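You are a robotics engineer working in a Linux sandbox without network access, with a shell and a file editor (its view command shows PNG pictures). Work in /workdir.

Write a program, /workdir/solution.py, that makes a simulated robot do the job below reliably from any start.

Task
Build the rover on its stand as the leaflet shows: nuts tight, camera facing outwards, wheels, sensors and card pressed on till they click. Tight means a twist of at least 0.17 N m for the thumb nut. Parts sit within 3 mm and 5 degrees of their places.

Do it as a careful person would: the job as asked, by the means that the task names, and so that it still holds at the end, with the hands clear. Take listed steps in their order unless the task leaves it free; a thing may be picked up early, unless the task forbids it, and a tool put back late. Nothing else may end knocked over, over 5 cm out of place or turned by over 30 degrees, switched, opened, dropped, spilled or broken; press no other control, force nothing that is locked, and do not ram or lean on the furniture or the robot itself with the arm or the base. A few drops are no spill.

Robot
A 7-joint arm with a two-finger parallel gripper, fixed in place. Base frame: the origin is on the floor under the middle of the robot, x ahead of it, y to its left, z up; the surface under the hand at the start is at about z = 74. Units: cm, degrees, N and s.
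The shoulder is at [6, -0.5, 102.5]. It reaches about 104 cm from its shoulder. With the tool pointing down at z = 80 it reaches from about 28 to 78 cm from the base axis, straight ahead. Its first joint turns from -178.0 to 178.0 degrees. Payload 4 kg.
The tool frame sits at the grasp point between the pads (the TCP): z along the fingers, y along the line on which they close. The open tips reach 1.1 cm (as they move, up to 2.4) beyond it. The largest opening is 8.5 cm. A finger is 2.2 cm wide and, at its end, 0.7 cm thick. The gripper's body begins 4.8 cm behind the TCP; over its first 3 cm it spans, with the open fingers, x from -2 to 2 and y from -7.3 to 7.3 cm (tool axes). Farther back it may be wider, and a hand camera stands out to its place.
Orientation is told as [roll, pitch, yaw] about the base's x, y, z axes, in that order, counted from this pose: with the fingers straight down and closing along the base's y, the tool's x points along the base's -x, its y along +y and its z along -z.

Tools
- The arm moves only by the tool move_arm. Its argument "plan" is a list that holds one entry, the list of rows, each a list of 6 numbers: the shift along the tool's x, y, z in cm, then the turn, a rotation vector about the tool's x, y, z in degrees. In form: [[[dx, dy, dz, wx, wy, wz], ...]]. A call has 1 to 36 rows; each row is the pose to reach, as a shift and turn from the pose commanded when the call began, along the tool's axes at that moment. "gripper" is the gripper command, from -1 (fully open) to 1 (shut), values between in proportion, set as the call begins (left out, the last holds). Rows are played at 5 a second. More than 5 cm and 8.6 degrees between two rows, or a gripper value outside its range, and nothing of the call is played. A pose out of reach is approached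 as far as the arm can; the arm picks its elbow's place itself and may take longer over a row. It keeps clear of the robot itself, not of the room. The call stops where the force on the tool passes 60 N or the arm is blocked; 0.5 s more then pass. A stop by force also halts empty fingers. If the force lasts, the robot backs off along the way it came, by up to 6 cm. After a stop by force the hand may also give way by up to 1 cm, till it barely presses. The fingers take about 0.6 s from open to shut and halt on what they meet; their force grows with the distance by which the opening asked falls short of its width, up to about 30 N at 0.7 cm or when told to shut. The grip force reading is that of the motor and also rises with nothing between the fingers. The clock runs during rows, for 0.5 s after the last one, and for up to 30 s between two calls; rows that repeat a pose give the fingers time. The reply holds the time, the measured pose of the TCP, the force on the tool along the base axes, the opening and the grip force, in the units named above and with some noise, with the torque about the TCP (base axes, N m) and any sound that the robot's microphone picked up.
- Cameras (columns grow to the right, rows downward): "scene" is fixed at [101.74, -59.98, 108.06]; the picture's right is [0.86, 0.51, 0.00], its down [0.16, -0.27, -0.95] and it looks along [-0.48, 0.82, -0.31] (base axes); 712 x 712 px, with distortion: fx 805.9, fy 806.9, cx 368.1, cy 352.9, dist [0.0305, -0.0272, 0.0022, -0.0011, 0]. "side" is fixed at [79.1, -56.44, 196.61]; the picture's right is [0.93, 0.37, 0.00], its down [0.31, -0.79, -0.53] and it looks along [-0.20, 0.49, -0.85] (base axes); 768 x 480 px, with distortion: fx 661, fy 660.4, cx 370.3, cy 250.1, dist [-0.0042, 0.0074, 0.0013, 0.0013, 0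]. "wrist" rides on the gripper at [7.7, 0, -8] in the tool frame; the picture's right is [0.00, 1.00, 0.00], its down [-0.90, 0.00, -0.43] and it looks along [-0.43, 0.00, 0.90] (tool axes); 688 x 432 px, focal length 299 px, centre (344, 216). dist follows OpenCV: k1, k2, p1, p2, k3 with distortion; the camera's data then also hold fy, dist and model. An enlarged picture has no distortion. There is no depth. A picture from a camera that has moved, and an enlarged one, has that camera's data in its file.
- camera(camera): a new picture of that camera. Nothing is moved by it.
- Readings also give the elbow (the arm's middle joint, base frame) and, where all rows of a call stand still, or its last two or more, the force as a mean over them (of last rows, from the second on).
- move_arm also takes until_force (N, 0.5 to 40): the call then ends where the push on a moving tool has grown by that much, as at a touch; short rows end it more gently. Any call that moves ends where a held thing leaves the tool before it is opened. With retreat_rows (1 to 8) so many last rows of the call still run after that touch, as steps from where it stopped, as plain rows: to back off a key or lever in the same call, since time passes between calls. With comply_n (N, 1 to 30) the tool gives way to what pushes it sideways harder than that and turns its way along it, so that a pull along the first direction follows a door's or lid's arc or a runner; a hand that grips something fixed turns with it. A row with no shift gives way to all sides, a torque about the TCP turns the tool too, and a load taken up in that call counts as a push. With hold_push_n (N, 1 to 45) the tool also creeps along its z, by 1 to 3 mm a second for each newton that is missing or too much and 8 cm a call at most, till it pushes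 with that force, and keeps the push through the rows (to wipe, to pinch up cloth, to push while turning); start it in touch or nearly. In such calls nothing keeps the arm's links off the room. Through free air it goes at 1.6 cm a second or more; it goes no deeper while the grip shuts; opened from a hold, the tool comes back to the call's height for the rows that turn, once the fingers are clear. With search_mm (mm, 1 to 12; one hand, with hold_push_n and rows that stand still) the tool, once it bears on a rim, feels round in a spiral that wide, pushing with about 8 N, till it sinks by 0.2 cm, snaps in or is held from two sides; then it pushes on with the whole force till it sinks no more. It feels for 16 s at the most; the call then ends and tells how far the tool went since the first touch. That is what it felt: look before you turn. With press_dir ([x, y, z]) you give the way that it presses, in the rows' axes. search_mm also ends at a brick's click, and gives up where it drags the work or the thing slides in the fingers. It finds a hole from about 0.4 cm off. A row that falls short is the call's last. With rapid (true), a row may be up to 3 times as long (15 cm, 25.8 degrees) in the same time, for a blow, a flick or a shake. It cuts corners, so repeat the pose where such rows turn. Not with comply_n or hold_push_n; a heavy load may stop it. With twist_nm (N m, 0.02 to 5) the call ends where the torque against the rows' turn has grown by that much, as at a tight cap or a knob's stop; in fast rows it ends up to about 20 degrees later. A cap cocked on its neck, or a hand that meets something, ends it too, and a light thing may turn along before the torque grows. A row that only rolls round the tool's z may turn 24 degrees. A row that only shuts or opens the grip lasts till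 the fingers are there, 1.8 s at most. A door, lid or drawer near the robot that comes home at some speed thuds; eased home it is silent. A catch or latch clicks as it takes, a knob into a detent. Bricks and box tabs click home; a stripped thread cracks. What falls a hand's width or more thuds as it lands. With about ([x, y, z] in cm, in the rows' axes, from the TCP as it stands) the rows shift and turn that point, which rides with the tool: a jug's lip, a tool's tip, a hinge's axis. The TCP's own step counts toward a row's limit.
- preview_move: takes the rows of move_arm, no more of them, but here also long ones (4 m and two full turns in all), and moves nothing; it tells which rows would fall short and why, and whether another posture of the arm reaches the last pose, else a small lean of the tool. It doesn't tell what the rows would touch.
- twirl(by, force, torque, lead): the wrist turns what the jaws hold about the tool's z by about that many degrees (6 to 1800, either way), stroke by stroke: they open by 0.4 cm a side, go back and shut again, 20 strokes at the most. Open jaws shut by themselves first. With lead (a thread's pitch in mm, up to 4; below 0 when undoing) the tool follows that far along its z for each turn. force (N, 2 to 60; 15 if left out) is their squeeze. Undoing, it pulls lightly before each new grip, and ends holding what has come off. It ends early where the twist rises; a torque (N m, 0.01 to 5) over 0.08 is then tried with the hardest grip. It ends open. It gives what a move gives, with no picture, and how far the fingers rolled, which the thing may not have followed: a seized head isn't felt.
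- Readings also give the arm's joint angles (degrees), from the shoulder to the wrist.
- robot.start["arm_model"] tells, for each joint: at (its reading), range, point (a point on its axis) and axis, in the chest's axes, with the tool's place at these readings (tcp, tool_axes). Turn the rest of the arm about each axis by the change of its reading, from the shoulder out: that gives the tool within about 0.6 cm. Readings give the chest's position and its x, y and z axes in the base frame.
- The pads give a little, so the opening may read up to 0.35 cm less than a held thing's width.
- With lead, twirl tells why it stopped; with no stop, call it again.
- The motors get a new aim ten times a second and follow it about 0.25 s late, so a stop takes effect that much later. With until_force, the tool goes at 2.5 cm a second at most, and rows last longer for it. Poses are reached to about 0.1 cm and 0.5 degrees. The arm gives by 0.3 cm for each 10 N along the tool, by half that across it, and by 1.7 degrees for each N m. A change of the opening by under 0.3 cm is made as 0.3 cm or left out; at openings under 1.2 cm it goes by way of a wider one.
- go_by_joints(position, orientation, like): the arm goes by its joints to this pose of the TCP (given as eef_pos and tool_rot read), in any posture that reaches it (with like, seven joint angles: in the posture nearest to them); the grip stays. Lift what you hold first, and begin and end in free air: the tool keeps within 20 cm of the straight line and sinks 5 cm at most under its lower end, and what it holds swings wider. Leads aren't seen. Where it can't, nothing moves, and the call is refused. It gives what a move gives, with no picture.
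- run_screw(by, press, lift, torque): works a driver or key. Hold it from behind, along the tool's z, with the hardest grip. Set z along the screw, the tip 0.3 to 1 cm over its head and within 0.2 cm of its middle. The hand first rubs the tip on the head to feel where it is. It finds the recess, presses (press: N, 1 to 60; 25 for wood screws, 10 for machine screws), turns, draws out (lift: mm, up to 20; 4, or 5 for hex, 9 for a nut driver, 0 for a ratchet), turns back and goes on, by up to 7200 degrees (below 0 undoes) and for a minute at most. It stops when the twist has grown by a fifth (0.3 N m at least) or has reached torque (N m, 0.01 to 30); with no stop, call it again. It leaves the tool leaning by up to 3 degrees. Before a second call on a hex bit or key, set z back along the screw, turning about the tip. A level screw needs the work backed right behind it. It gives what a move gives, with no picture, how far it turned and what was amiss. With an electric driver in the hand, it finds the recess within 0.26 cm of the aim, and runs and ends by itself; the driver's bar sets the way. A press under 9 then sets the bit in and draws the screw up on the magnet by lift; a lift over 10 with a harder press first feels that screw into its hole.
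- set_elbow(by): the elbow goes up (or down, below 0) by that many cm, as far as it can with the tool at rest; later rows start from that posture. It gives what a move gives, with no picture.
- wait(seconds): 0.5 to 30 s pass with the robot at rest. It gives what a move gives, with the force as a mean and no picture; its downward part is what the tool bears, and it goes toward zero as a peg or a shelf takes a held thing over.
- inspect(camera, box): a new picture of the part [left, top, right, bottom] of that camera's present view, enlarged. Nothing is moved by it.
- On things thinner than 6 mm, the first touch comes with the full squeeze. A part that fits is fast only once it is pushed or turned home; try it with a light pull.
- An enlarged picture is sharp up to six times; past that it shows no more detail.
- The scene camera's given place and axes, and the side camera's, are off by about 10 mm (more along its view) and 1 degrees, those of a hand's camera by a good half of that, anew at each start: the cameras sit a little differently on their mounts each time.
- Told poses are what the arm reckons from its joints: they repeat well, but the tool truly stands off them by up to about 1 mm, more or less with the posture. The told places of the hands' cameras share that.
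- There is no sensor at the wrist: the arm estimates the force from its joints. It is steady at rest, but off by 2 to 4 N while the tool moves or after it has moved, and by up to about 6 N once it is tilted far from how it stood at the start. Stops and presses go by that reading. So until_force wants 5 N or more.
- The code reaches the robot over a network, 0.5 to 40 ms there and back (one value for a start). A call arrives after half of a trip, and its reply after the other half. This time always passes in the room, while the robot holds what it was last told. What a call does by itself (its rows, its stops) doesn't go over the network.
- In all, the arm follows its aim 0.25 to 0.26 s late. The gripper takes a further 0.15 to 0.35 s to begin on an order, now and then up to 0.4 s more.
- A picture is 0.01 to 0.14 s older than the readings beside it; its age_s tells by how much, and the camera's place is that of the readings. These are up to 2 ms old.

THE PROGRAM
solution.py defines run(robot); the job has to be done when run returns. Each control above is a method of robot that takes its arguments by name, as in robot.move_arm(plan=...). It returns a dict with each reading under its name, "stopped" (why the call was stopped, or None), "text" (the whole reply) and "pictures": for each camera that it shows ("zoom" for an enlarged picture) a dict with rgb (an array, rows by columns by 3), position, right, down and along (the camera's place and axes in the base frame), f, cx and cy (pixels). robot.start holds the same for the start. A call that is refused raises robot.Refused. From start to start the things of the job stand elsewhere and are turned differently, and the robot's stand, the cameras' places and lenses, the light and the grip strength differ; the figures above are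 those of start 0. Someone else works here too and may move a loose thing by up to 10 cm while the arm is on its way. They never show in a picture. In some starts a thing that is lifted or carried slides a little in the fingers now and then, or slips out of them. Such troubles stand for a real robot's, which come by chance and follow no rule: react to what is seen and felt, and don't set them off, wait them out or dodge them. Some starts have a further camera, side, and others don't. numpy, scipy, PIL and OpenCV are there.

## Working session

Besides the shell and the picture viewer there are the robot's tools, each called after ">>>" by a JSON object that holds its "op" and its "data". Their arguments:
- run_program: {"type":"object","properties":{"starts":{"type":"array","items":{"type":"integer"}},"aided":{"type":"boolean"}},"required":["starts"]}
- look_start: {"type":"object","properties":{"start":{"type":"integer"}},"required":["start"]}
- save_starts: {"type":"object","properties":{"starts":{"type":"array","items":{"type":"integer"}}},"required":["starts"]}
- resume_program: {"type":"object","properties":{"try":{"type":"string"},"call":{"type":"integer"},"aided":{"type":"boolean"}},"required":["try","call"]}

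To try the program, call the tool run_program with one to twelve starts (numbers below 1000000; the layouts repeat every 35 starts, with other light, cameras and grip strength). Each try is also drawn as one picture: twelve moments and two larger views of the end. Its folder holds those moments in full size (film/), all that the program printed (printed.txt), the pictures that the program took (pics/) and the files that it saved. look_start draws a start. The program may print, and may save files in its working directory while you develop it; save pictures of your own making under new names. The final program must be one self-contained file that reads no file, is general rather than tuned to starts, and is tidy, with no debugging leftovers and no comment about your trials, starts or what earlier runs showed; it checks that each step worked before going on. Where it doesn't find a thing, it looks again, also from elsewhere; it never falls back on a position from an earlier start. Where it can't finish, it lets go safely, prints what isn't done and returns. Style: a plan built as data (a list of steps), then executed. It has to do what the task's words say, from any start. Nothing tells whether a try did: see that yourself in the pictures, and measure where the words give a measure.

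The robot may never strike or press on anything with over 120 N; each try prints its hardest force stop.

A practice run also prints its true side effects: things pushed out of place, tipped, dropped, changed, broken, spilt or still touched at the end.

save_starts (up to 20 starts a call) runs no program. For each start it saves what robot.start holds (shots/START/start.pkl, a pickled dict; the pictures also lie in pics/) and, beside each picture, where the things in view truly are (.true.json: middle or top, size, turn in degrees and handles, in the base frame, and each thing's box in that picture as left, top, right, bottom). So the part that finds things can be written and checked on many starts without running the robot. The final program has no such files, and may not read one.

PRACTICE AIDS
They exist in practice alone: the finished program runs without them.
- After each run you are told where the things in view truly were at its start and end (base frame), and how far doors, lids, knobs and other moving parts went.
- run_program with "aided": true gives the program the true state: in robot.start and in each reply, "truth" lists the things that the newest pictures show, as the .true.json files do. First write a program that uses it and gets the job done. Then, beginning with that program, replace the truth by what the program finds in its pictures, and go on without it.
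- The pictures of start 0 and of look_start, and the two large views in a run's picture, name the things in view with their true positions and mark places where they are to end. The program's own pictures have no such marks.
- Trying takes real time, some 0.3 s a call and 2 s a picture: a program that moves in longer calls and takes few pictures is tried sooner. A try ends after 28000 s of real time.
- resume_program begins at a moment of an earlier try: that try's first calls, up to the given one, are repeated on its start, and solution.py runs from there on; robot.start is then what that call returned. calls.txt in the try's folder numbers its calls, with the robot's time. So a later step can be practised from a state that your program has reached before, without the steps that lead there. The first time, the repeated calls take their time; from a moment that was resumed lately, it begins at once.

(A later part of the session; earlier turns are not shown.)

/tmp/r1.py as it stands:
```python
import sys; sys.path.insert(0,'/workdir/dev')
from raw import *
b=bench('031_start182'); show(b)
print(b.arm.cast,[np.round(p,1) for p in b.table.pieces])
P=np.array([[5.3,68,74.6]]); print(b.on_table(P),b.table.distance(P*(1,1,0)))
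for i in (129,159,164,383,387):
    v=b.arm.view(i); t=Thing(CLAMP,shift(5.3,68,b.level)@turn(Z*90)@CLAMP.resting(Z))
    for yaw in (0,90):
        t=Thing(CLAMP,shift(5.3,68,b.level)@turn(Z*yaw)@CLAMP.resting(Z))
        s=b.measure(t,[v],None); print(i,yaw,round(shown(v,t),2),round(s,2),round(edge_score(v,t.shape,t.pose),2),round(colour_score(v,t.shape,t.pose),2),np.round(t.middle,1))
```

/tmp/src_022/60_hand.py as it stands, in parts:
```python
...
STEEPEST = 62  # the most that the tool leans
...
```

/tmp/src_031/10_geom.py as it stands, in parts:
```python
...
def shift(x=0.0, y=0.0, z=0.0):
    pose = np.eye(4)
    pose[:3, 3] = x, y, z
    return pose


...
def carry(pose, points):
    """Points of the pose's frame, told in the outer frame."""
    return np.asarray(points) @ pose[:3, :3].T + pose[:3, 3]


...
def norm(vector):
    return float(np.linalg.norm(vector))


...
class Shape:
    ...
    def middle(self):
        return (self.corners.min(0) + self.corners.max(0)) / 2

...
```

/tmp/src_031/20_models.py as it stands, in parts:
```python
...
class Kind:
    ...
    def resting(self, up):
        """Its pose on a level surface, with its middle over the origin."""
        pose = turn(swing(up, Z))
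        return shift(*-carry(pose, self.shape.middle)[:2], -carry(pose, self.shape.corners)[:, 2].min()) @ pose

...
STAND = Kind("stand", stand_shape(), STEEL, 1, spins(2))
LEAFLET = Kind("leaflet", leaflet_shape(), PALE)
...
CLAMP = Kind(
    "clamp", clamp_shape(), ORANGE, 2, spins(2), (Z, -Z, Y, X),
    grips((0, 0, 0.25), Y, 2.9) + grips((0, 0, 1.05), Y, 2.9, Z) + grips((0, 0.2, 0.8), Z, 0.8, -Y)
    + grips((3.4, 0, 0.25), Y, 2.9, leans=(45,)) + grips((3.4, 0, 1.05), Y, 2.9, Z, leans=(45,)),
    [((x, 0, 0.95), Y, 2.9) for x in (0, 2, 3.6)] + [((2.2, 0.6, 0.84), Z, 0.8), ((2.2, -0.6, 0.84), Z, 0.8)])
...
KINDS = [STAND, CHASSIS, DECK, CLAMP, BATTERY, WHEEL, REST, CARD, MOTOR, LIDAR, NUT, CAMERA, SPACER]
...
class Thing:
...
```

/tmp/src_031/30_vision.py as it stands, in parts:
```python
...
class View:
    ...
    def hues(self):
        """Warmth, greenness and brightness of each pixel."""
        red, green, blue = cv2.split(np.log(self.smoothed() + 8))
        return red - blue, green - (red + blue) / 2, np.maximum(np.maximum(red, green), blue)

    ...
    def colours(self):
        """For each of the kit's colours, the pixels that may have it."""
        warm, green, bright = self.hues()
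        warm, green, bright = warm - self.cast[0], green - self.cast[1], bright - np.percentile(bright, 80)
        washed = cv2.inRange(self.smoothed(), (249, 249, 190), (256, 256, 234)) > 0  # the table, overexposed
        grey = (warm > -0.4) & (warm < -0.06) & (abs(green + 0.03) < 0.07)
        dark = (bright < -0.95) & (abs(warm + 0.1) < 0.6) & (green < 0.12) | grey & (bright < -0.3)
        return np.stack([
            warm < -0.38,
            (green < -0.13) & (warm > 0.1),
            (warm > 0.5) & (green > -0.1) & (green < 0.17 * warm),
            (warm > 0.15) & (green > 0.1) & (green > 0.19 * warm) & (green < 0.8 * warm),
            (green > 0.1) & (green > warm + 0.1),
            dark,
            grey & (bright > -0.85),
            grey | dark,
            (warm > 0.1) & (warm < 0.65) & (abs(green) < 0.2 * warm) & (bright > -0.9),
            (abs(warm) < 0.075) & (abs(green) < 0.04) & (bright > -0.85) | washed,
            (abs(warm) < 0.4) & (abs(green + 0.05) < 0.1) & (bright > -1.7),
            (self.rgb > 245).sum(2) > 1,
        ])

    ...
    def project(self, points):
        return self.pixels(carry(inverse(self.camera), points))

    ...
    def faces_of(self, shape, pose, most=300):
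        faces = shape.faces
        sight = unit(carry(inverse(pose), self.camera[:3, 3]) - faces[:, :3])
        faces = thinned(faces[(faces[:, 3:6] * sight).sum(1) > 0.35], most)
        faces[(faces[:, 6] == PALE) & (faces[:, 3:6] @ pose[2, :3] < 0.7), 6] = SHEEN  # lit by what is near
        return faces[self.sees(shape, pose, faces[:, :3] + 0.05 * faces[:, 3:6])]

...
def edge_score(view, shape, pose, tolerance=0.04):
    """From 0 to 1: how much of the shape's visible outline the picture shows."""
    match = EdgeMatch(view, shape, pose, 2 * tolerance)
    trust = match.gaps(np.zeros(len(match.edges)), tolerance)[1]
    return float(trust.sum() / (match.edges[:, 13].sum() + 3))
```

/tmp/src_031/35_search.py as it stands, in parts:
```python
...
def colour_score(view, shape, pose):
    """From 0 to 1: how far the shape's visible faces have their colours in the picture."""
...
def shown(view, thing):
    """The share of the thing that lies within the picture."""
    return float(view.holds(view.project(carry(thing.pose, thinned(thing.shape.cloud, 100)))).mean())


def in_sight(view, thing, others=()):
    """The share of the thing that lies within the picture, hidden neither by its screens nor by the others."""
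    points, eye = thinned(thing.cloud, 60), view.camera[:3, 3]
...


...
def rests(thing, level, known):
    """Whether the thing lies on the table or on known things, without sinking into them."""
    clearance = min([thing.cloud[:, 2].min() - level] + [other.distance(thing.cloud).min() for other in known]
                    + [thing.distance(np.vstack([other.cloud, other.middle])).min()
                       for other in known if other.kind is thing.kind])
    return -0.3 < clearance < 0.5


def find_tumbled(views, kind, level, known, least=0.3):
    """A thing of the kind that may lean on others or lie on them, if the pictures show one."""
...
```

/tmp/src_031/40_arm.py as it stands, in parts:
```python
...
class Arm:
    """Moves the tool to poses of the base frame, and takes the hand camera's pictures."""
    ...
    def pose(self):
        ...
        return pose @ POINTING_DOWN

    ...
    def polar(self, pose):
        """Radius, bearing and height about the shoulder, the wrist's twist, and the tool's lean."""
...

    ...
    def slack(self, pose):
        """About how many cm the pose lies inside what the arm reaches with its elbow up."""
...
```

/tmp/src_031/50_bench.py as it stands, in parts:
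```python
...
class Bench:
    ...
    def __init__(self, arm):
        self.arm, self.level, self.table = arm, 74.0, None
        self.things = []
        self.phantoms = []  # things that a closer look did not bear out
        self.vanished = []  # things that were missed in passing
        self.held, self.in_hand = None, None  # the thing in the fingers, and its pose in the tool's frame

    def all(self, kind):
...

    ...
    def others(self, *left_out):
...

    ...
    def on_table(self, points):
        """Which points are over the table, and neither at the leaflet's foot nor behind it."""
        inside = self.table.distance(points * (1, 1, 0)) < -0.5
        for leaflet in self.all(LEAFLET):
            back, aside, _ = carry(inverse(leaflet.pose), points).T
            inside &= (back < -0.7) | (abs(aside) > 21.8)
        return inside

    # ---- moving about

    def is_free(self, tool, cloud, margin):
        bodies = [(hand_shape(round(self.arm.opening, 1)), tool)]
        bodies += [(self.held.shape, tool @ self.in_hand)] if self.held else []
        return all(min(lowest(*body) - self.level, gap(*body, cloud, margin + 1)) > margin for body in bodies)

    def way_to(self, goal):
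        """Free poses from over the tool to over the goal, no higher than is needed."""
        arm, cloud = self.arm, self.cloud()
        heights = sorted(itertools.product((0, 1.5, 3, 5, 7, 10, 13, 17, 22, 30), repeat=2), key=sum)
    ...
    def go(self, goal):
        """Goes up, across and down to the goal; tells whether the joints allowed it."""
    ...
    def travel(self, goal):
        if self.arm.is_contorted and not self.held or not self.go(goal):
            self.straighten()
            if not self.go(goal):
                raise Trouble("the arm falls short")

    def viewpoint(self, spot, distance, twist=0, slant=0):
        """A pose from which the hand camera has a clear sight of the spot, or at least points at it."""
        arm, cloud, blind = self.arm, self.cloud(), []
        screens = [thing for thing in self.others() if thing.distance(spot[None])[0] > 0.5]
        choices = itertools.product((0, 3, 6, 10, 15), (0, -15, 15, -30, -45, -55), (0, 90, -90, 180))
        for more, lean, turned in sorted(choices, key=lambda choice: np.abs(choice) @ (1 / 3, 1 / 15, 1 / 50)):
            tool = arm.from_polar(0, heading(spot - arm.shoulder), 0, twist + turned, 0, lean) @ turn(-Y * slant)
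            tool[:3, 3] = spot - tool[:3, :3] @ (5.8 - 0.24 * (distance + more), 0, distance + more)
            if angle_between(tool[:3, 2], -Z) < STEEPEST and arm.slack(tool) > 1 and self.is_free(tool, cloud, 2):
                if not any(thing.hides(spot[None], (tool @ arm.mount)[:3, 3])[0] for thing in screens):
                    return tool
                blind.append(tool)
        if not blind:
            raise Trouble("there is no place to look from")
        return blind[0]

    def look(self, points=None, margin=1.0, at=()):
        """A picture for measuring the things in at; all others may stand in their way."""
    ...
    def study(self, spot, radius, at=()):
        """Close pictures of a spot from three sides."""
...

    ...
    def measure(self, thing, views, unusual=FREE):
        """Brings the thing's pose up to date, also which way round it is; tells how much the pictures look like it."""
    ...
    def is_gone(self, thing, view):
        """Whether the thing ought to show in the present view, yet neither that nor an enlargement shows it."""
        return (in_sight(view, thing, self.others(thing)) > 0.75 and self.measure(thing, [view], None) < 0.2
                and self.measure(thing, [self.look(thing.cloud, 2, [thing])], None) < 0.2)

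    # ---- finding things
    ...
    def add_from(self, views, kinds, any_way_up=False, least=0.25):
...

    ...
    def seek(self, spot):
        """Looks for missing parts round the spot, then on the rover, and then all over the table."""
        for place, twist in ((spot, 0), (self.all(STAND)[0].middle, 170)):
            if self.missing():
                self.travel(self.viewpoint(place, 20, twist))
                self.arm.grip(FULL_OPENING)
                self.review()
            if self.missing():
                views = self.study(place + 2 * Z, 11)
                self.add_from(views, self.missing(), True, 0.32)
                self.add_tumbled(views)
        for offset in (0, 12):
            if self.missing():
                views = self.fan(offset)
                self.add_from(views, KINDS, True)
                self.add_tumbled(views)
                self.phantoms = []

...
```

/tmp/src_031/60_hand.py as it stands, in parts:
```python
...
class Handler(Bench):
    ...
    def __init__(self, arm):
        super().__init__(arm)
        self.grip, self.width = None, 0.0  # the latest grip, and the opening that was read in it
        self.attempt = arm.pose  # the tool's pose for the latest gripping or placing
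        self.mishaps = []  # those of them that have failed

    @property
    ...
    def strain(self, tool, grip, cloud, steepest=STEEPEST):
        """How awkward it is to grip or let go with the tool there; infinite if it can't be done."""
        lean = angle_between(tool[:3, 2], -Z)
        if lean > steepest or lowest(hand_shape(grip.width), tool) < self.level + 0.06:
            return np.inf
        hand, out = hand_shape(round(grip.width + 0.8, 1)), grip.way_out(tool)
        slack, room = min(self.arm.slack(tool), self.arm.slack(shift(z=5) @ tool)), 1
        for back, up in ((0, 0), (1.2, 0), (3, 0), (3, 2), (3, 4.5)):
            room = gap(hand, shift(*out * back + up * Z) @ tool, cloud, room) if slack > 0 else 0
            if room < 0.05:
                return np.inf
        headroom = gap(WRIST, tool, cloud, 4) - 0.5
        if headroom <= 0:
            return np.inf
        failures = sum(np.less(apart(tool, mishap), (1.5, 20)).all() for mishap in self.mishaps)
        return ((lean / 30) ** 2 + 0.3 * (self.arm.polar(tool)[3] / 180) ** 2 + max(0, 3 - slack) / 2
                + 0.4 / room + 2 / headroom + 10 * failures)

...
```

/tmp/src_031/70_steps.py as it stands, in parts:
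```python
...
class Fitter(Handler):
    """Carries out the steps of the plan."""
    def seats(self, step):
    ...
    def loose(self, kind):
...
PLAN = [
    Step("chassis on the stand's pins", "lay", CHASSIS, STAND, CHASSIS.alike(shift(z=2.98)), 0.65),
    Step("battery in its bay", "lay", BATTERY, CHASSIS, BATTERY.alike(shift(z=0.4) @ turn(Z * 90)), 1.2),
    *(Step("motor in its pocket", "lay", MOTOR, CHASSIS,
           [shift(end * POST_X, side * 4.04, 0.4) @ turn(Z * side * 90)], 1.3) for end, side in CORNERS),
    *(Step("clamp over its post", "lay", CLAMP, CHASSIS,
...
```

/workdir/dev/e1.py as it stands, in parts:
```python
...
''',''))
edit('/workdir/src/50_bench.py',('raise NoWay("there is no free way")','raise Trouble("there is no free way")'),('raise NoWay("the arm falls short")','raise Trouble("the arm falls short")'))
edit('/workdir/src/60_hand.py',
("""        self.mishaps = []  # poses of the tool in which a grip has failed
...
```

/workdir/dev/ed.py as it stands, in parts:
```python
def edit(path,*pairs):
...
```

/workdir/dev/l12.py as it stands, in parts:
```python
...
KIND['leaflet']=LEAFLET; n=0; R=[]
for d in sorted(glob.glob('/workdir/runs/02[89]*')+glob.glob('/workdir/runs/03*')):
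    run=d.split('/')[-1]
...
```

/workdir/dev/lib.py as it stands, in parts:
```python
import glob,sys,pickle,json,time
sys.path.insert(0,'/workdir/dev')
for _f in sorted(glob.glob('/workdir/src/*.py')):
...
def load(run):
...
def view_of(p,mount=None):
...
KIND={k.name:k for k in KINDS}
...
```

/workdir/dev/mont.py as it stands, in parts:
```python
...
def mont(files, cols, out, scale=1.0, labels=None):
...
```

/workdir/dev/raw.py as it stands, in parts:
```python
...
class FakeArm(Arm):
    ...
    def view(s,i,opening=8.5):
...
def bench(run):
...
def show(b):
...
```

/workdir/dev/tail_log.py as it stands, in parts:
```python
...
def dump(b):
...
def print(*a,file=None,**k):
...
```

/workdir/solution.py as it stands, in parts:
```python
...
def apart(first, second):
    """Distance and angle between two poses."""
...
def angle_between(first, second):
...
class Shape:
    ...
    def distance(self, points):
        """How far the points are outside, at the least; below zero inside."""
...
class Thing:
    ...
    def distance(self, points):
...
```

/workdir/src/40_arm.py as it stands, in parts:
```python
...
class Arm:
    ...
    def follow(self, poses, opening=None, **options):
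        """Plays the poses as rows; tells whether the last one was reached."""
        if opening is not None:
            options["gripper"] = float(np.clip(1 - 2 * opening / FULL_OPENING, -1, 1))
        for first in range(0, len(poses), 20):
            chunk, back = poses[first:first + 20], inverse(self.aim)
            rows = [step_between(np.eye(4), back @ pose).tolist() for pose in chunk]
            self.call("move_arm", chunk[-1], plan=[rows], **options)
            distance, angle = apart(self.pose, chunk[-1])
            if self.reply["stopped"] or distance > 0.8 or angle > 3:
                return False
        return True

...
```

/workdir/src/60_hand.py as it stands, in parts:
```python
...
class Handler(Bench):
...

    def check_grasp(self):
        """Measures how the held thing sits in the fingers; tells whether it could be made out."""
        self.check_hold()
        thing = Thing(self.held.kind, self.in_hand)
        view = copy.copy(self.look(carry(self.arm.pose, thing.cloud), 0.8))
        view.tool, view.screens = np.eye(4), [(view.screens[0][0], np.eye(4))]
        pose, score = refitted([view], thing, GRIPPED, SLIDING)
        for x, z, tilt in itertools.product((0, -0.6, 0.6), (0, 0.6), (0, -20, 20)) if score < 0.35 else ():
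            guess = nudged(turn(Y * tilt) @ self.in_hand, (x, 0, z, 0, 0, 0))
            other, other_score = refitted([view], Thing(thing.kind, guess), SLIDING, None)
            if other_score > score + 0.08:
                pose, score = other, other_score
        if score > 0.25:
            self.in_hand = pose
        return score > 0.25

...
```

View /tmp/a.png

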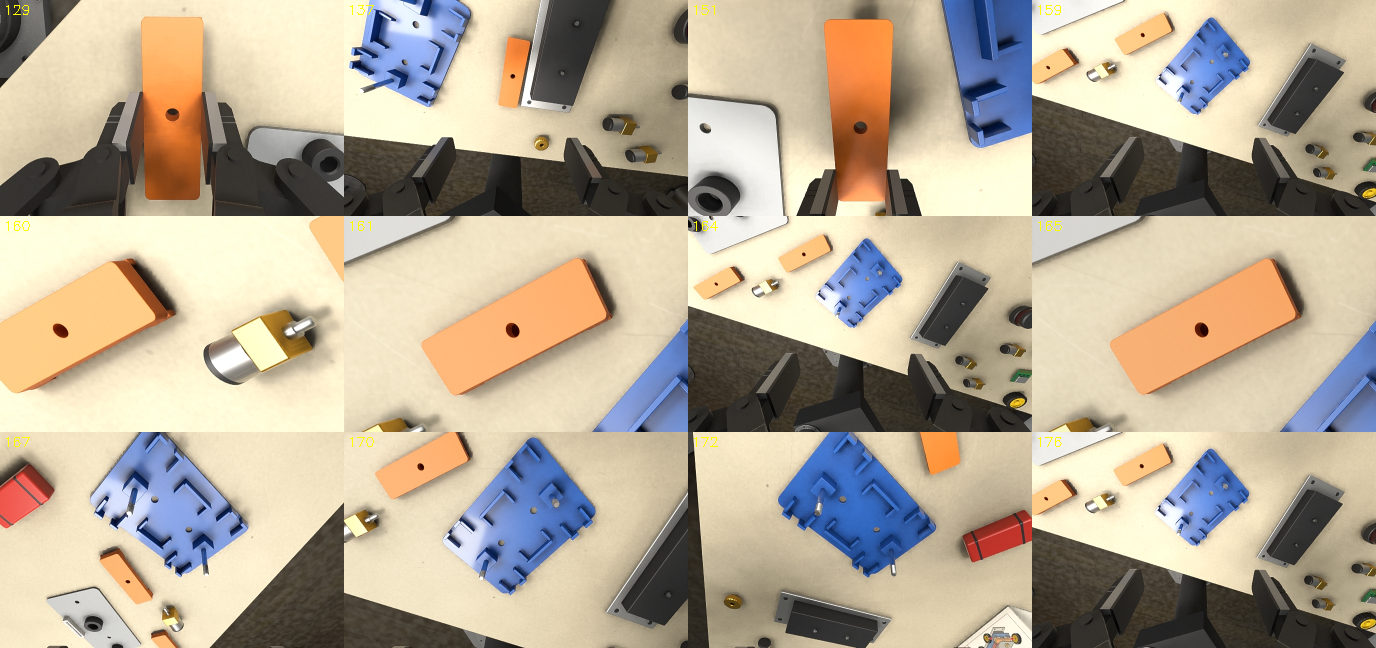

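```bash
cd /workdir && python - <<'E'
import json,glob,numpy as np
fs=sorted(glob.glob('runs/031_start11871/pics/*.json'))
for f in fs[-50:]:
    d=json.load(open(f))
    print(f.split('/')[-1][:5], np.round(d.get('position',[0]),1), end=' | ')
E
echo; awk '$2>505' runs/031_start11871/calls.txt | tr '\n' ';' | sed 's/ s / /g; s/move_arm/m/g; s/inspect/i/g' | cut -c1-2500
```

```text
376_w [ 17.6  63.4 100.4] | 377_z [ 17.6  63.4 100.4] | 380_z [21.9 61.1 87.5] | 388_z [48.5 31.5 95.8] | 389_z [48.5 31.5 95.8] | 396_z [ 48.4  31.4 102. ] | 399_w [40.7 45.8 92.2] | 400_z [40.7 45.8 92.2] | 403_z [42.2 49.1 87.2] | 413_w [ 42.4  47.8 102.2] | 415_z [50.7 33.1 97.9] | 418_z [ 43.4  49.4 101.5] | 420_z [26. 52. 98.] | 423_w [ 37.   23.2 103.9] | 430_w [ 22.4  35.5 102.2] | 433_z [33.6 22.7 97.8] | 435_z [ 23.1  37.1 101.6] | 437_z [ 5.4 35.7 98. ] | 440_w [ 37.   23.2 103.8] | 447_w [ 22.5  35.3 102.2] | 449_z [33.7 22.5 97.8] | 452_z [ 23.2  36.9 101.5] | 454_z [ 5.6 35.8 98. ] | 457_w [ 36.9  23.2 103.8] | 464_w [ 22.5  35.4 102.2] | 466_z [33.5 22.6 97.9] | 468_z [ 23.1  37.  101.6] | 471_z [ 5.4 35.8 98. ] | 474_w [ 36.9  23.  103.9] | 481_w [ 22.5  35.4 102.1] | 483_z [33.6 22.6 97.9] | 485_z [ 23.2  37.  101.4] | 487_z [ 5.4 35.8 97.9] | 490_w [ 36.9  23.1 103.9] | 498_w [ 22.4  35.4 102.3] | 500_z [33.6 22.6 97.8] | 502_z [ 23.1  37.  101.6] | 504_z [ 5.4 35.7 98. ] | 507_w [ 37.   23.1 103.9] | 515_w [ 22.5  35.3 102.2] | 517_z [33.7 22.5 97.8] | 519_z [ 23.2  36.8 101.6] | 521_z [ 5.5 35.8 98. ] | 524_w [ 37.   23.1 103.9] | 531_w [ 22.6  35.5 102.2] | 534_z [33.6 22.6 97.9] | 536_z [ 23.1  37.  101.6] | 538_z [ 5.4 35.9 98. ] | 541_w [ 36.9  23.  103.9] | 548_w [ 47.9  29.3 107.8] | 
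344 506.2 m;345 507.3 m;346 508.4 m;347 508.4 i;348 508.5 i;349 509.9 m;350 512.6 m;351 514.1 m;352 515.6 m;353 516.9 m;354 516.9 i;355 519.1 m;356 521.0 m;357 521.0 camera;358 521.1 i;359 524.1 m;360 525.3 m;361 525.3 i;362 526.4 m;363 527.9 m;364 529.4 m;365 530.5 m;366 531.8 m;367 533.3 m;368 535.6 m;369 536.5 m;370 538.4 m;371 538.4 camera;372 541.8 m;373 541.8 i;374 545.1 m;375 545.1 i;376 548.5 m;377 548.5 i;378 555.7 m;379 556.8 m;380 556.8 camera;381 560.9 m;382 563.9 m;383 567.8 go_by_joints;384 569.9 m;385 572.2 m;386 573.3 m;387 573.3 camera;388 576.7 m;389 576.7 i;390 580.0 m;391 580.0 i;392 583.4 m;393 583.4 i;394 586.6 m;395 587.7 m;396 587.7 camera;397 591.4 m;398 593.7 m;399 597.1 go_by_joints;400 599.3 m;401 601.6 m;402 602.7 m;403 602.7 camera;404 606.1 m;405 606.1 i;406 609.5 m;407 609.5 i;408 612.8 m;409 612.8 i;410 615.8 m;411 616.9 m;412 616.9 camera;413 620.9 m;414 623.2 m;415 626.4 go_by_joints;416 628.5 m;417 630.8 m;418 631.9 m;419 631.9 camera;420 635.3 m;421 635.3 i;422 638.7 m;423 638.7 i;424 642.0 m;425 642.0 i;426 645.0 m;427 646.1 m;428 646.1 camera;429 650.1 m;430 652.4 m;431 655.5 go_by_joints;432 657.6 m;433 660.0 m;434 661.1 m;435 661.1 camera;436 664.4 m;437 664.5 i;438 667.8 m;439 667.8 i;440 671.1 m;441 671.1 i;442 674.2 m;443 675.3 m;444 675.3 camera;445 679.3 m;446 682.2 m;447 686.1 go_by_joints;448 688.4 m;449 690.7 m;450 691.8 m;451 691.8 camera;452 695.2 m;453 695.2 i;454 698.5 m;455 698.5 i;456 701.9 m;457 701.9 i;458 704.9 m;459 706.0 m;460 706.0 camera;461 709.7 m;462 711.9 m;463 715.2 go_by_joints;464 717.3 m;465 719.6 m;466 720.7 m;467 720.7 camera;468 724.1 m;469 724.1 i;470 727.5 m;471 727.5 i;472 730.8 m;473 730.8 i;474 734.0 m;475 735.1 m;476 735.1 camera;477 739.1 m;478 741.4 m;479 744.6 go_by_joints;480 746.7 m;481 749.0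 m;482 750.1 m;483 750.1 camera;484 753.5 m;485 753.5 i;486 756.9 m;487 756.9 i;488 760.2 m;489 760.2 i;490 763.4 m;491 764.5 m;492 764.5 camera;493 768.4 m;494 770.8 m;495 773.9 go_by_joints;496 776.0 m;497 779.0 m;498 780.1 m;499 780.1 camera;
```

```bash
cd /workdir && cat > /tmp/r2.py <<'E'
import sys; sys.path.insert(0,'/workdir/dev')
from lib import *
from multiprocessing import Pool
KIND['leaflet']=LEAFLET
def one(d):
    run=d.split('/')[-1]; L=load(run); out=[]; seen=set()
    for i,f in enumerate(L['fits']):
        key=(f['pics'][-1],f['kind'],tuple(np.round(f['after'][:2,3]/3)))
        if f['who']=='check_grasp' or key in seen: continue
        seen.add(key)
        try: v=view_of(L['pics'][f['pics'][-1]])
        except Exception as e: continue
        t=Thing(KIND[f['kind']],f['after'])
        v.screens+=[(KIND[m].shape,p) for m,p in f['things'] if shown(v,Thing(KIND[m],p)) and norm(p[:3,3]-t.pose[:3,3])>.7]
        e,c=edge_score(v,t.shape,t.pose),colour_score(v,t.shape,t.pose)
        out.append((run,i,f['kind'],f['who'],e,c))
    return out
with Pool(8) as p: R=sum(p.map(one,sorted(glob.glob('/workdir/runs/02[89]*')+glob.glob('/workdir/runs/030*'))),[])
pickle.dump(R,open('/tmp/R.pkl','wb'))
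for k in KIND:
    c=np.array([r[5] for r in R if r[2]==k and r[4]>.5])
    if len(c): print(k,len(c),np.percentile(c,(0,1,5,25,50)))
print([(r[0][-3:],r[1],r[2][:4],r[3][:4],round(r[4],2),round(r[5],2)) for r in R if r[4]>.5 and r[5]<.4][:60])
E
nproc; OMP_NUM_THREADS=1 timeout 550 python /tmp/r2.py; grep -n "def refitted" -B2 -A12 dev/tail_log.py | head -50
```

```text
2
stand 31 [0.872 0.878 0.9   0.975 0.975]
chassis 535 [0.453 0.505 0.565 0.729 0.859]
deck 380 [0.831 0.863 0.915 0.965 0.983]
clamp 470 [0.023 0.267 0.928 0.964 0.977]
battery 196 [0.741 0.742 0.759 0.781 0.916]
wheel 1100 [0.651 0.675 0.744 0.881 0.91 ]
wooden rest 154 [0.652 0.809 0.845 0.893 0.92 ]
card 321 [0.482 0.486 0.63  0.86  0.899]
motor 920 [0.508 0.599 0.733 0.8   0.83 ]
lidar 293 [0.714 0.861 0.897 0.939 0.96 ]
thumb nut 782 [0.    0.389 0.733 0.876 0.914]
camera 275 [0.118 0.791 0.93  0.969 0.981]
spacer 518 [0.885 0.892 0.907 0.935 0.975]
[('123', 87, 'clam', 'revi', 0.71, 0.26), ('123', 96, 'clam', 'revi', 0.73, 0.21), ('132', 348, 'came', 'exam', 0.52, 0.13), ('132', 360, 'came', 'exam', 0.5, 0.12), ('135', 116, 'thum', 'revi', 0.68, 0.37), ('139', 209, 'thum', 'revi', 0.59, 0.19), ('144', 26, 'clam', 'revi', 0.74, 0.25), ('144', 27, 'clam', 'revi', 0.79, 0.27), ('144', 58, 'clam', 'revi', 0.76, 0.02), ('144', 59, 'clam', 'revi', 0.8, 0.04), ('145', 64, 'thum', 'revi', 0.56, 0.39), ('146', 84, 'thum', 'revi', 0.6, 0.36), ('167', 169, 'thum', 'revi', 0.69, 0.39), ('148', 46, 'thum', 'revi', 0.6, 0.39), ('155', 57, 'thum', 'revi', 0.64, 0.27), ('155', 213, 'thum', 'gras', 0.55, 0.0), ('155', 255, 'thum', 'gras', 0.51, 0.0), ('164', 137, 'thum', 'revi', 0.67, 0.34)]
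19-FITS=[]
20-_refitted=refitted
21:def refitted(views,thing,usual=LYING,unusual=FREE):
22-    pose,score=_refitted(views,thing,usual,unusual)
23-    who=[f.name for f in traceback.extract_stack()[:-1] if f.name not in('measure','is_gone','grounded')][-1]
24-    FITS.append(dict(who=who,pics=[v.index for v in views],kind=thing.kind.name,before=thing.pose.copy(),after=pose,score=score,things=[(t.kind.name,t.pose.copy()) for t in BENCH.things if t is not thing]))
25-    if (who!='review' or score<0.25) and not (len(FITS)>1 and FITS[-2]['pics']==FITS[-1]['pics'] and FITS[-2]['kind']==thing.kind.name and who!='review' and score<max(f['score'] for f in FITS[:-1] if f['pics']==FITS[-1]['pics'])+.04):
26-        print(f'  [{len(FITS)-1}] {who} {thing.kind.name} p{views[-1].index} {score:.2f}',step_between(thing.pose@shift(*thing.shape.middle),pose@shift(*thing.shape.middle)).round(2))
27-        cv2.imwrite(f'fit{len(FITS)-1:03d}.jpg',_overlay(views[-1],[(thing.shape,pose)]))
28-    return pose,score
29-CALLS=open('moves.txt','w')
30-_call=Arm.call
31-def _call2(self,control,aim=None,**a):
32-    r=_call(self,control,aim,**a)
33-    who=[f.name for f in traceback.extract_stack()[:-1] if f.name not in('follow','line','move','<genexpr>')][-1]
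```

```bash
cd /workdir && cat > /tmp/r3.py <<'E'
import sys; sys.path.insert(0,'/workdir/dev')
from raw import *
a=FakeArm('031_start182'); a.cast=(0.2398,0.049)
for i,pts in ((160,[(170,200),(60,280)]),(161,[(400,170),(250,290)]),(165,[(400,170)]),(383,[(70,186)]),(358,[(120,280),(560,160)]),(129,[(340,60)]),(159,[(300,200),(350,100),(420,130)]),(167,[(40,130),(350,170)]),(396,[(70,255),(110,250)])):
    v=a.view(i); w,g,b=v.hues()
    for x,y in pts: print(i,v.rgb[y,x],round(w[y,x]-a.cast[0],2),round(g[y,x]-a.cast[1],2),round(b[y,x]-np.percentile(b,80),2),np.nonzero(v.colours[:,y,x])[0])
E
python /tmp/r3.py; grep -n "BLUE, RED" src/*.py
```

```text
160 [255 205 136] 0.37 0.05 -0.0 [ 8 10]
160 [255 207 136] 0.37 0.05 0.0 [ 8 10]
161 [255 179 115] 0.52 -0.01 0.04 [2 8]
161 [255 186 123] 0.46 -0.01 0.04 [8]
165 [248 170 109] 0.54 -0.02 0.05 [2 8]
383 [253 193 121] 0.46 0.04 0.01 [8]
358 [255 190 125] 0.44 0.0 0.0 [8]
358 [255 149  63] 1.07 0.09 0.0 [2]
129 [254 192 122] 0.47 0.03 0.01 [8]
159 [178 194 242] -0.54 -0.11 -0.12 [0]
159 [ 93 133 217] -1.03 -0.11 -0.15 [0]
159 [ 62 100 174] -1.25 -0.09 -0.39 [0]
167 [243  98  88] 0.72 -0.43 -0.02 [1]
167 [138 167 233] -0.73 -0.12 -0.06 [0]
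396 [214 183 131] 0.18 0.03 -0.11 [ 8 10]
396 [149 122  81] 0.29 0.05 -0.47 [ 8 10]
src/20_models.py:4:BLUE, RED, ORANGE, YELLOW, GREEN, DARK, PALE, STEEL, WOOD, TABLE, SHEEN, GLARE = range(12)
```

```bash
cd /workdir && cat > /tmp/r4.py <<'E'
import sys; sys.path.insert(0,'/workdir/dev')
from lib import *
KIND['leaflet']=LEAFLET
R=pickle.load(open('/tmp/R.pkl','rb')); ims=[]
for run,i,k,who,e,c in R:
    if (k=='clamp' and e>.5 and c<.85) or (k=='thumb nut' and e>.5 and c<.4):
        L=load(run); f=L['fits'][i]; v=view_of(L['pics'][f['pics'][-1]]); t=Thing(KIND[k],f['after'])
        F=v.faces_of(t.shape,t.pose); px=np.rint(v.project(carry(t.pose,F[:,:3]))).astype(int)
        bad=~v.colours[F[:,6].astype(int),px[:,1],px[:,0]]; w,g,b=v.hues(); px=px[bad]
        if len(px): print(run[-3:],i,k,round(c,2),round(colour_score(v,t.shape,t.pose),2),np.median(v.rgb[px[:,1],px[:,0]],0),np.percentile(w[px[:,1],px[:,0]]-v.cast[0],(10,90)),np.percentile(g[px[:,1],px[:,0]]-v.cast[1],(10,90)),np.percentile(b[px[:,1],px[:,0]]-np.percentile(b,80),(10,90)))
E
python /tmp/r4.py
```

```text
123 86 clamp 0.4 0.4 [255. 195. 121.] [0.417 0.493] [0.025 0.045] [-0.012  0.001]
123 87 clamp 0.26 0.26 [255. 203. 138.] [0.299 0.411] [0.017 0.025] [-0.007  0.001]
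123 88 clamp 0.61 0.61 [255. 187. 121.] [0.454 0.492] [-0.002  0.005] [-0.001  0.001]
123 96 clamp 0.21 0.21 [255. 207. 133.] [0.334 0.459] [0.034 0.061] [-0.012  0.   ]
135 116 thumb nut 0.37 0.37 [239. 237. 194.] [-0.126  0.153] [0.019 0.092] [-0.086  0.239]
139 209 thumb nut 0.19 0.19 [216. 207. 164.] [-0.035  0.388] [0.009 0.081] [-0.447  0.088]
144 26 clamp 0.25 0.25 [243. 190. 137.] [0.413 0.449] [-0.013 -0.002] [0.044 0.065]
144 27 clamp 0.27 0.27 [238. 186. 134.] [0.416 0.448] [-0.012 -0.003] [-0.002  0.012]
144 58 clamp 0.02 0.02 [250. 196. 141.] [0.409 0.474] [-0.008  0.003] [0.031 0.049]
144 59 clamp 0.04 0.04 [224. 176. 126.] [0.407 0.469] [-0.01   0.002] [0.002 0.017]
144 119 clamp 0.66 0.66 [238. 183. 128.] [0.403 0.496] [-0.013  0.002] [-0.032  0.03 ]
144 124 clamp 0.5 0.5 [255. 199. 138.] [0.435 0.491] [0.007 0.018] [-0.009  0.002]
144 136 clamp 0.53 0.53 [236. 185. 131.] [0.415 0.485] [-0.007  0.006] [-0.002  0.013]
144 138 clamp 0.7 0.7 [235. 182. 129.] [0.424 0.487] [-0.023 -0.001] [0.02  0.051]
144 143 clamp 0.83 0.8 [219. 165. 118.] [-0.113  0.494] [-0.065 -0.007] [-0.37   0.036]
145 64 thumb nut 0.39 0.39 [225.  238.  197.5] [-0.151  0.217] [0.002 0.081] [0.069 0.436]
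146 84 thumb nut 0.36 0.36 [245. 229. 166.] [0.048 0.295] [0.053 0.094] [-0.247  0.144]
167 130 clamp 0.82 0.82 [255. 183. 121.] [0.345 0.497] [-0.019  0.015] [-0.002  0.038]
167 169 thumb nut 0.39 0.39 [240. 238. 193.] [-0.088  0.166] [0.032 0.101] [-0.109  0.213]
148 46 thumb nut 0.39 0.39 [245. 235. 184.] [-0.076  0.224] [0.042 0.088] [-0.029  0.298]
155 57 thumb nut 0.27 0.27 [239. 243. 207.] [-0.08  0.2 ] [0.007 0.066] [-0.03   0.192]
155 213 thumb nut 0.0 0.06 [157. 164. 166.] [-0.216 -0.208] [-0.04  -0.035] [-0.203 -0.122]
155 255 thumb nut 0.0 0.07 [164. 170. 172.] [-0.215 -0.208] [-0.041 -0.036] [-0.192 -0.11 ]
164 137 thumb nut 0.34 0.34 [244. 238. 203.] [-0.045  0.215] [0.002 0.065] [-0.035  0.294]
```

```bash
cd /workdir && cat > /tmp/r5.py <<'E'
import sys; sys.path.insert(0,'/workdir/dev')
from raw import *
b0=bench('031_start11871')
b=Fitter(Arm(FakeRobot)); b.level=b0.level; b.table=b0.table; b.arm.mount=b0.arm.mount; b.things=b0.things
for s in PLAN[:11]:
    t=b.loose(s.kind)[0]; t.pose=b.seats(s)[0]; t.fitted=True
st=b.all(STAND)[0].middle
for tw,sl in ((-90,22),(0,5),(90,22)):
    for spot in (st+2*Z, st*(1,1,0)+Z*(b.level+9.5)):
        v=b.viewpoint(spot,18,tw,sl); print(tw,spot,b.arm.polar(v),v[:3,3],b.arm.slack(v), v[:3,3]-b.arm.hand*v[:3,2]-b.arm.shoulder)
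E
python /tmp/r5.py; grep -l "fell short\|falls short\|short of" runs/0{28,29,30}*/moves.txt | head; grep -h "short" runs/0{28,29,30}*/printed.txt | head
```

```text
-90 [43.063 26.081 77.884] [ 28.165  65.693  98.958  50.216 -42.601 -24.279] [17.583 25.678 98.958] 4.131210536509048 [-11.674  23.48   16.78 ]
-90 [43.063 26.081 83.659] [ 45.639  28.357 100.903 -83.242  21.847   2.589] [ 46.153  21.687 100.903] 10.256738414715892 [46.832 12.193 27.13 ]
0 [43.063 26.081 77.884] [45.417 35.115 95.945  0.     0.     5.   ] [43.141 26.135 95.945] 13.13512830145286 [39.357 27.677 24.307]
0 [43.063 26.081 83.659] [ 45.417  35.115 101.72    0.      0.      5.   ] [ 43.141  26.135 101.72 ] 9.964034856105362 [39.357 27.677 30.082]
90 [43.063 26.081 77.884] [ 28.165  65.693  98.958  50.216 -42.601 -24.279] [17.583 25.678 98.958] 4.131210536509048 [-11.674  23.48   16.78 ]
90 [43.063 26.081 83.659] [ 45.639  41.873 100.903  83.242 -21.847   2.589] [ 39.974  30.474 100.903] 10.256738414715889 [27.315 39.948 27.13 ]
camera in its socket, facing outwards: the arm falls short
```

```bash
cd /workdir && python - <<'E'
import sys; sys.path.insert(0,'dev')
from ed import edit
edit('src/30_vision.py',
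("            (warm > 0.5) & (green > -0.1) & (green < 0.17 * warm),\n",
 "            (warm > np.where(bright > -0.08, 0.27, 0.5)) & (green > -0.1) & (green < 0.17 * warm),\n"))
edit('src/35_search.py',
('''    clearance = min([thing.cloud[:, 2].min() - level] + [other.distance(thing.cloud).min() for other in known]
                    + [thing.distance(np.vstack([other.cloud, other.middle])).min()
                       for other in known if other.kind is thing.kind])
    return -0.3 < clearance < 0.5
''','''    fellows = [other for other in known if other.kind is thing.kind]
    clearance = min([thing.cloud[:, 2].min() - level] + [other.distance(thing.cloud).min() for other in known]
                    + [thing.distance(np.vstack([other.cloud, other.middle])).min() for other in fellows])
    return -0.3 < clearance < 0.5 and all(norm(other.middle - thing.middle) > 0.8 for other in fellows)
'''))
edit('src/50_bench.py',
('''        self.held, self.in_hand = None, None''','''        self.mishaps = []  # poses of the tool at which something has failed
        self.held, self.in_hand = None, None'''),
('''    # ---- moving about

''','''    def top_at(self, spot):
        """The point over the spot that is as high as what stands round it."""
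        cloud = self.cloud()
        return np.r_[spot[:2], cloud[np.linalg.norm(cloud[:, :2] - spot[:2], axis=1) < 3, 2].max(initial=self.level)]

    # ---- moving about

    def failures_at(self, tool):
        return sum(np.less(apart(tool, mishap), (1.5, 20)).all() for mishap in self.mishaps)

'''),
('''            if not self.go(goal):
                raise''','''            if not self.go(goal):
                self.mishaps.append(goal)
                raise'''),
('''            if angle_between(tool[:3, 2], -Z) < STEEPEST and arm.slack(tool) > 1 and self.is_free(tool, cloud, 2):
''','''            if (angle_between(tool[:3, 2], -Z) < STEEPEST and arm.slack(tool) > 1 and not self.failures_at(tool)
                    and self.is_free(tool, cloud, 2)):
'''),
('''        return (in_sight(view, thing, self.others(thing)) > 0.75 and self.measure(thing, [view], None) < 0.2
                and self.measure(thing, [self.look(thing.cloud, 2, [thing])], None) < 0.2)
''','''        def lacks(picture):  # glare may take a thing's colour, but leaves its outline
            return self.measure(thing, [picture], None) < 0.2 and edge_score(picture, thing.shape, thing.pose) < 0.55

        return (in_sight(view, thing, self.others(thing)) > 0.75 and lacks(view)
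                and lacks(self.look(thing.cloud, 2, [thing])))
'''),
('''        for place, twist in ((spot, 0), (self.all(STAND)[0].middle, 170)):
''','''        for place, twist in ((self.top_at(spot), 0), (self.top_at(self.all(STAND)[0].middle), 170)):
'''),
("self.study(place + 2 * Z, 11)","self.study(place + Z, 11)"))
edit('src/60_hand.py',
('''        self.mishaps = []  # those of them that have failed
''',''),
('''        failures = sum(np.less(apart(tool, mishap), (1.5, 20)).all() for mishap in self.mishaps)
''',''),("10 * failures)","10 * self.failures_at(tool))"))
E
bash dev/build.sh; awk 'length>120' solution.py; python /tmp/r1.py | tail -10
cat >> /tmp/r5.py <<'E'
print(b.top_at(st))
for tw,sl in ((-90,22),(0,5),(90,22),(170,0)):
    v=b.viewpoint(b.top_at(st)+Z,18,tw,sl); print(tw,b.arm.polar(v))
E
python /tmp/r5.py | tail -5
```

```text
1975 solution.py
129 0 1.0 0.36 0.37 0.99 [ 5.1 68.1 74.7]
129 90 1.0 0.02 0.04 0.36 [ 5.3 67.8 74.7]
159 0 0.87 0.66 0.71 0.94 [ 5.2 67.9 74.7]
159 90 0.89 0.06 0.09 0.68 [ 5.2 67.9 74.7]
164 0 1.0 0.66 0.7 0.94 [ 5.2 67.9 74.7]
164 90 1.0 0.05 0.08 0.68 [ 5.2 67.9 74.7]
383 0 1.0 0.63 0.66 0.97 [ 5.2 67.9 74.7]
383 90 1.0 0.04 0.09 0.41 [ 5.2 67.9 74.7]
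387 0 1.0 0.08 0.6 0.14 [ 5.2 67.9 74.7]
387 90 1.0 0.04 0.08 0.51 [ 5.2 67.9 74.7]
[43.063 26.081 83.94 ]
-90 [ 45.639  28.357 102.184 -83.242  21.847   2.589]
0 [ 45.417  35.115 103.001   0.      0.      5.   ]
90 [ 45.639  41.873 102.184  83.242 -21.847   2.589]
170 [ 46.781  34.801 102.94  170.315   0.     -0.   ]
```

```bash
cd /workdir && sed -i 's/bright > -0.08, 0.27/bright > -0.2, 0.27/' src/30_vision.py && cat > /tmp/r6.py <<'E'
import sys; sys.path.insert(0,'/workdir/dev')
from raw import *
b=bench('031_start182'); show(b)
for i in (159,387,389,391):
    v=b.arm.view(i); t=Thing(CLAMP,shift(5.3,68,b.level)@CLAMP.resting(Z)); print(i,shown(v,t),b.measure(t,[v],None))
for s in PLAN[:7]:
    t=b.loose(s.kind)[0]; t.pose=b.seats(s)[0]; t.fitted=True
print(t.middle)
if norm(t.middle[:2]-(42.9,40))>1: t.pose=b.seats(PLAN[7])[0]
b.things.remove(b.loose(CLAMP)[0])
vs=[b.arm.view(i) for i in (400,402,404)]
print([x.middle for x in find_tumbled(vs,CLAMP,b.level,b.others())])
b.add_from([b.arm.view(387)],KINDS,True,.32); print([x.middle for x in b.all(CLAMP)])
E
python /tmp/r6.py; cat dev/sv.py
```

```text
stand [46.4 43.6 75.8]; leaflet [74.3 61.4 87.8]; chassis [30.3 55.7 77.2]; deck [16.1 76.2 74.9]; clamp [63.5 47.9 74.7]; clamp [38.9 44.5 74.7]; battery [39.  69.7 75.2]; wheel [59.9  7.1 75. ]; wheel [76.6  0.7 75. ]; wheel [67.2 23.4 75. ]; wheel [77.2 36.1 75. ]; wooden rest [73.1 28.  75. ]; card [61.9 16.  74.6]; motor [59.6 27.  75.2]; motor [52.7 36.2 75.2]; motor [49.7 19.2 75.2]; motor [48.7 27.4 75.2]; lidar [55.6 41.8 76.1]; thumb nut [53.7 51.7 74.7]; thumb nut [35.9 31.9 74.7]; camera [87.7 31.6 75.7]; spacer [68.2  9.3 75. ]; spacer [64.2 36.  75. ]; 
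159 0.87 0.6686575551528828
387 1.0 0.08826259339034223
389 0.76 0.6662449839950411
391 0.46 0.661430965239533
[42.746 39.928 79.893]
[]
[array([42.746, 39.928, 79.893])]
"""survey regression on recorded pictures"""
from lib import *
for run in sys.argv[1:]:
    L=load(run); b=bench_of(L); P=L['pics']
    ov=[view_of(p,L['mount']) for p in P[:6] if p['tool'][2,3]>116]
    fan=[view_of(p) for p in P[6:20] if abs(p['tool'][2,3]-L['level']-35)<.5][:7]
    old=[(n,p) for n,p in L['fits'][0]['things']]+[(L['fits'][0]['kind'],L['fits'][0]['before'])]
    b.table=table_in(ov,b.level); b.things=b.all(STAND); b.things+=find_leaflet(ov[-1],b.level,b.on_table)
    sh=b.arm.shoulder; front=max(b.table.planes[:4],key=lambda p:p[:3]@sh-p[3])
    b.add_from(fan,KINDS,False,.3)
    new=[(t.kind.name,round(getattr(t,"score",1),2)) for t in b.things if not any(n==t.kind.name and norm(Thing(t.kind,p).middle-t.middle)<1.5 for n,p in old)]
    print(run,round(heading(-front[:3]),1),round(front[:3]@sh-front[3],1),'missing',[k.name for k in KINDS+[LEAFLET] if len(b.all(k))<k.count],'new',new,' '.join(f'{t.kind.name[:3]}{getattr(t,"score",1):.2f}' for t in b.things[1:] if getattr(t,"score",1)<.42 or t.kind is CAMERA),flush=True)
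```

```bash
cd /workdir && cat > /tmp/r7.py <<'E'
import sys; sys.path.insert(0,'/workdir/dev')
from raw import *
a=FakeArm('031_start182'); a.cast=(0.2398,0.049)
v=a.view(387); w,g,b=v.hues()
for x,y in ((110,190),(120,183),(160,178),(170,172)): print(v.rgb[y,x],round(w[y,x]-a.cast[0],2),round(g[y,x]-a.cast[1],3),round(b[y,x]-np.percentile(b,80),2),np.nonzero(v.colours[:,y,x])[0])
E
python /tmp/r7.py
```

```text
[255 213 137] 0.36 0.075 0.0 []
[255 213 138] 0.35 0.072 0.0 []
[255 213 139] 0.34 0.067 0.0 []
[255 213 141] 0.33 0.061 0.0 [8]
```

```bash
cd /workdir && python - <<'E'
import sys; sys.path.insert(0,'dev')
from ed import edit
edit('src/30_vision.py',("& (green > -0.1) & (green < 0.17 * warm),","& (green > -0.1) & (green < 0.17 * warm.clip(0.6)),"))
E
python /tmp/r6.py | tail -7; (OMP_NUM_THREADS=1 python dev/sv.py 028_start123 029_start144 029_start167 030_start155 030_start148 > /tmp/s1.txt &  OMP_NUM_THREADS=1 python dev/sv.py 028_start132 028_start135 029_start139 030_start164 029_start147 >/tmp/s2.txt; wait); cat /tmp/s1.txt /tmp/s2.txt
```

```text
159 0.87 0.6686575551528828
387 1.0 0.5610979151243188
389 0.76 0.6662449839950411
391 0.46 0.661430965239533
[42.746 39.928 79.893]
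[]
[array([42.746, 39.928, 79.893]), array([ 5.157, 67.906, 74.716])]
028_start123 45.0 29.4 missing [] new [('leaflet', 1)] cam1.00
029_start144 45.6 34.2 missing [] new [] cam1.00
029_start167 45.4 29.3 missing [] new [] cam1.00
030_start155 45.1 39.3 missing ['motor'] new [] cam1.00
030_start148 44.9 24.8 missing [] new [] cam1.00
028_start132 45.0 29.6 missing ['motor'] new [] cam1.00
028_start135 45.0 24.7 missing [] new [] cam1.00
029_start139 44.9 39.6 missing [] new [] cam1.00
030_start164 45.1 34.7 missing [] new [] cam1.00
029_start147 45.6 39.3 missing [] new [] cam1.00
```

```bash
cd /workdir && python - <<'E'
import sys,glob; sys.path.insert(0,'dev')
from mont import mont
import cv2
R=[190,2001,3007,4513,5120,6666,7352,8123,9004,10233]
ims=[cv2.imread(sorted(glob.glob(f'runs/031_start{r}/pics/*wrist.png'))[-1])[0:260,190:500] for r in R]
mont(ims,5,'/tmp/a.png',1.0,R)
E
```

```text
(no output)
```

View /tmp/a.png

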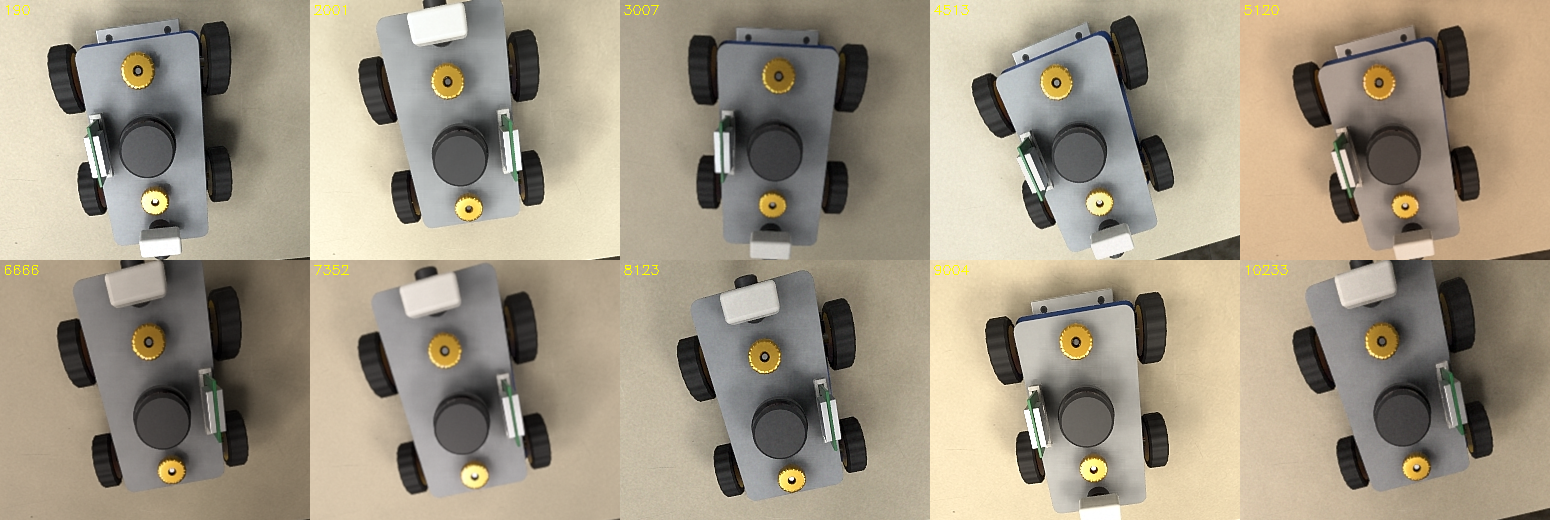

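```bash
cd /workdir && python - <<'E'
import json,glob,numpy as np,sys
sys.path.insert(0,'dev')
from mont import mont
fs=sorted(glob.glob('runs/031_start10233/pics/*.png'))
sel=fs[-84:-42]
mont(sel,7,'/tmp/a.png',.3,[f.split('/')[-1][:3] for f in sel])
E
```

```text
(no output)
```

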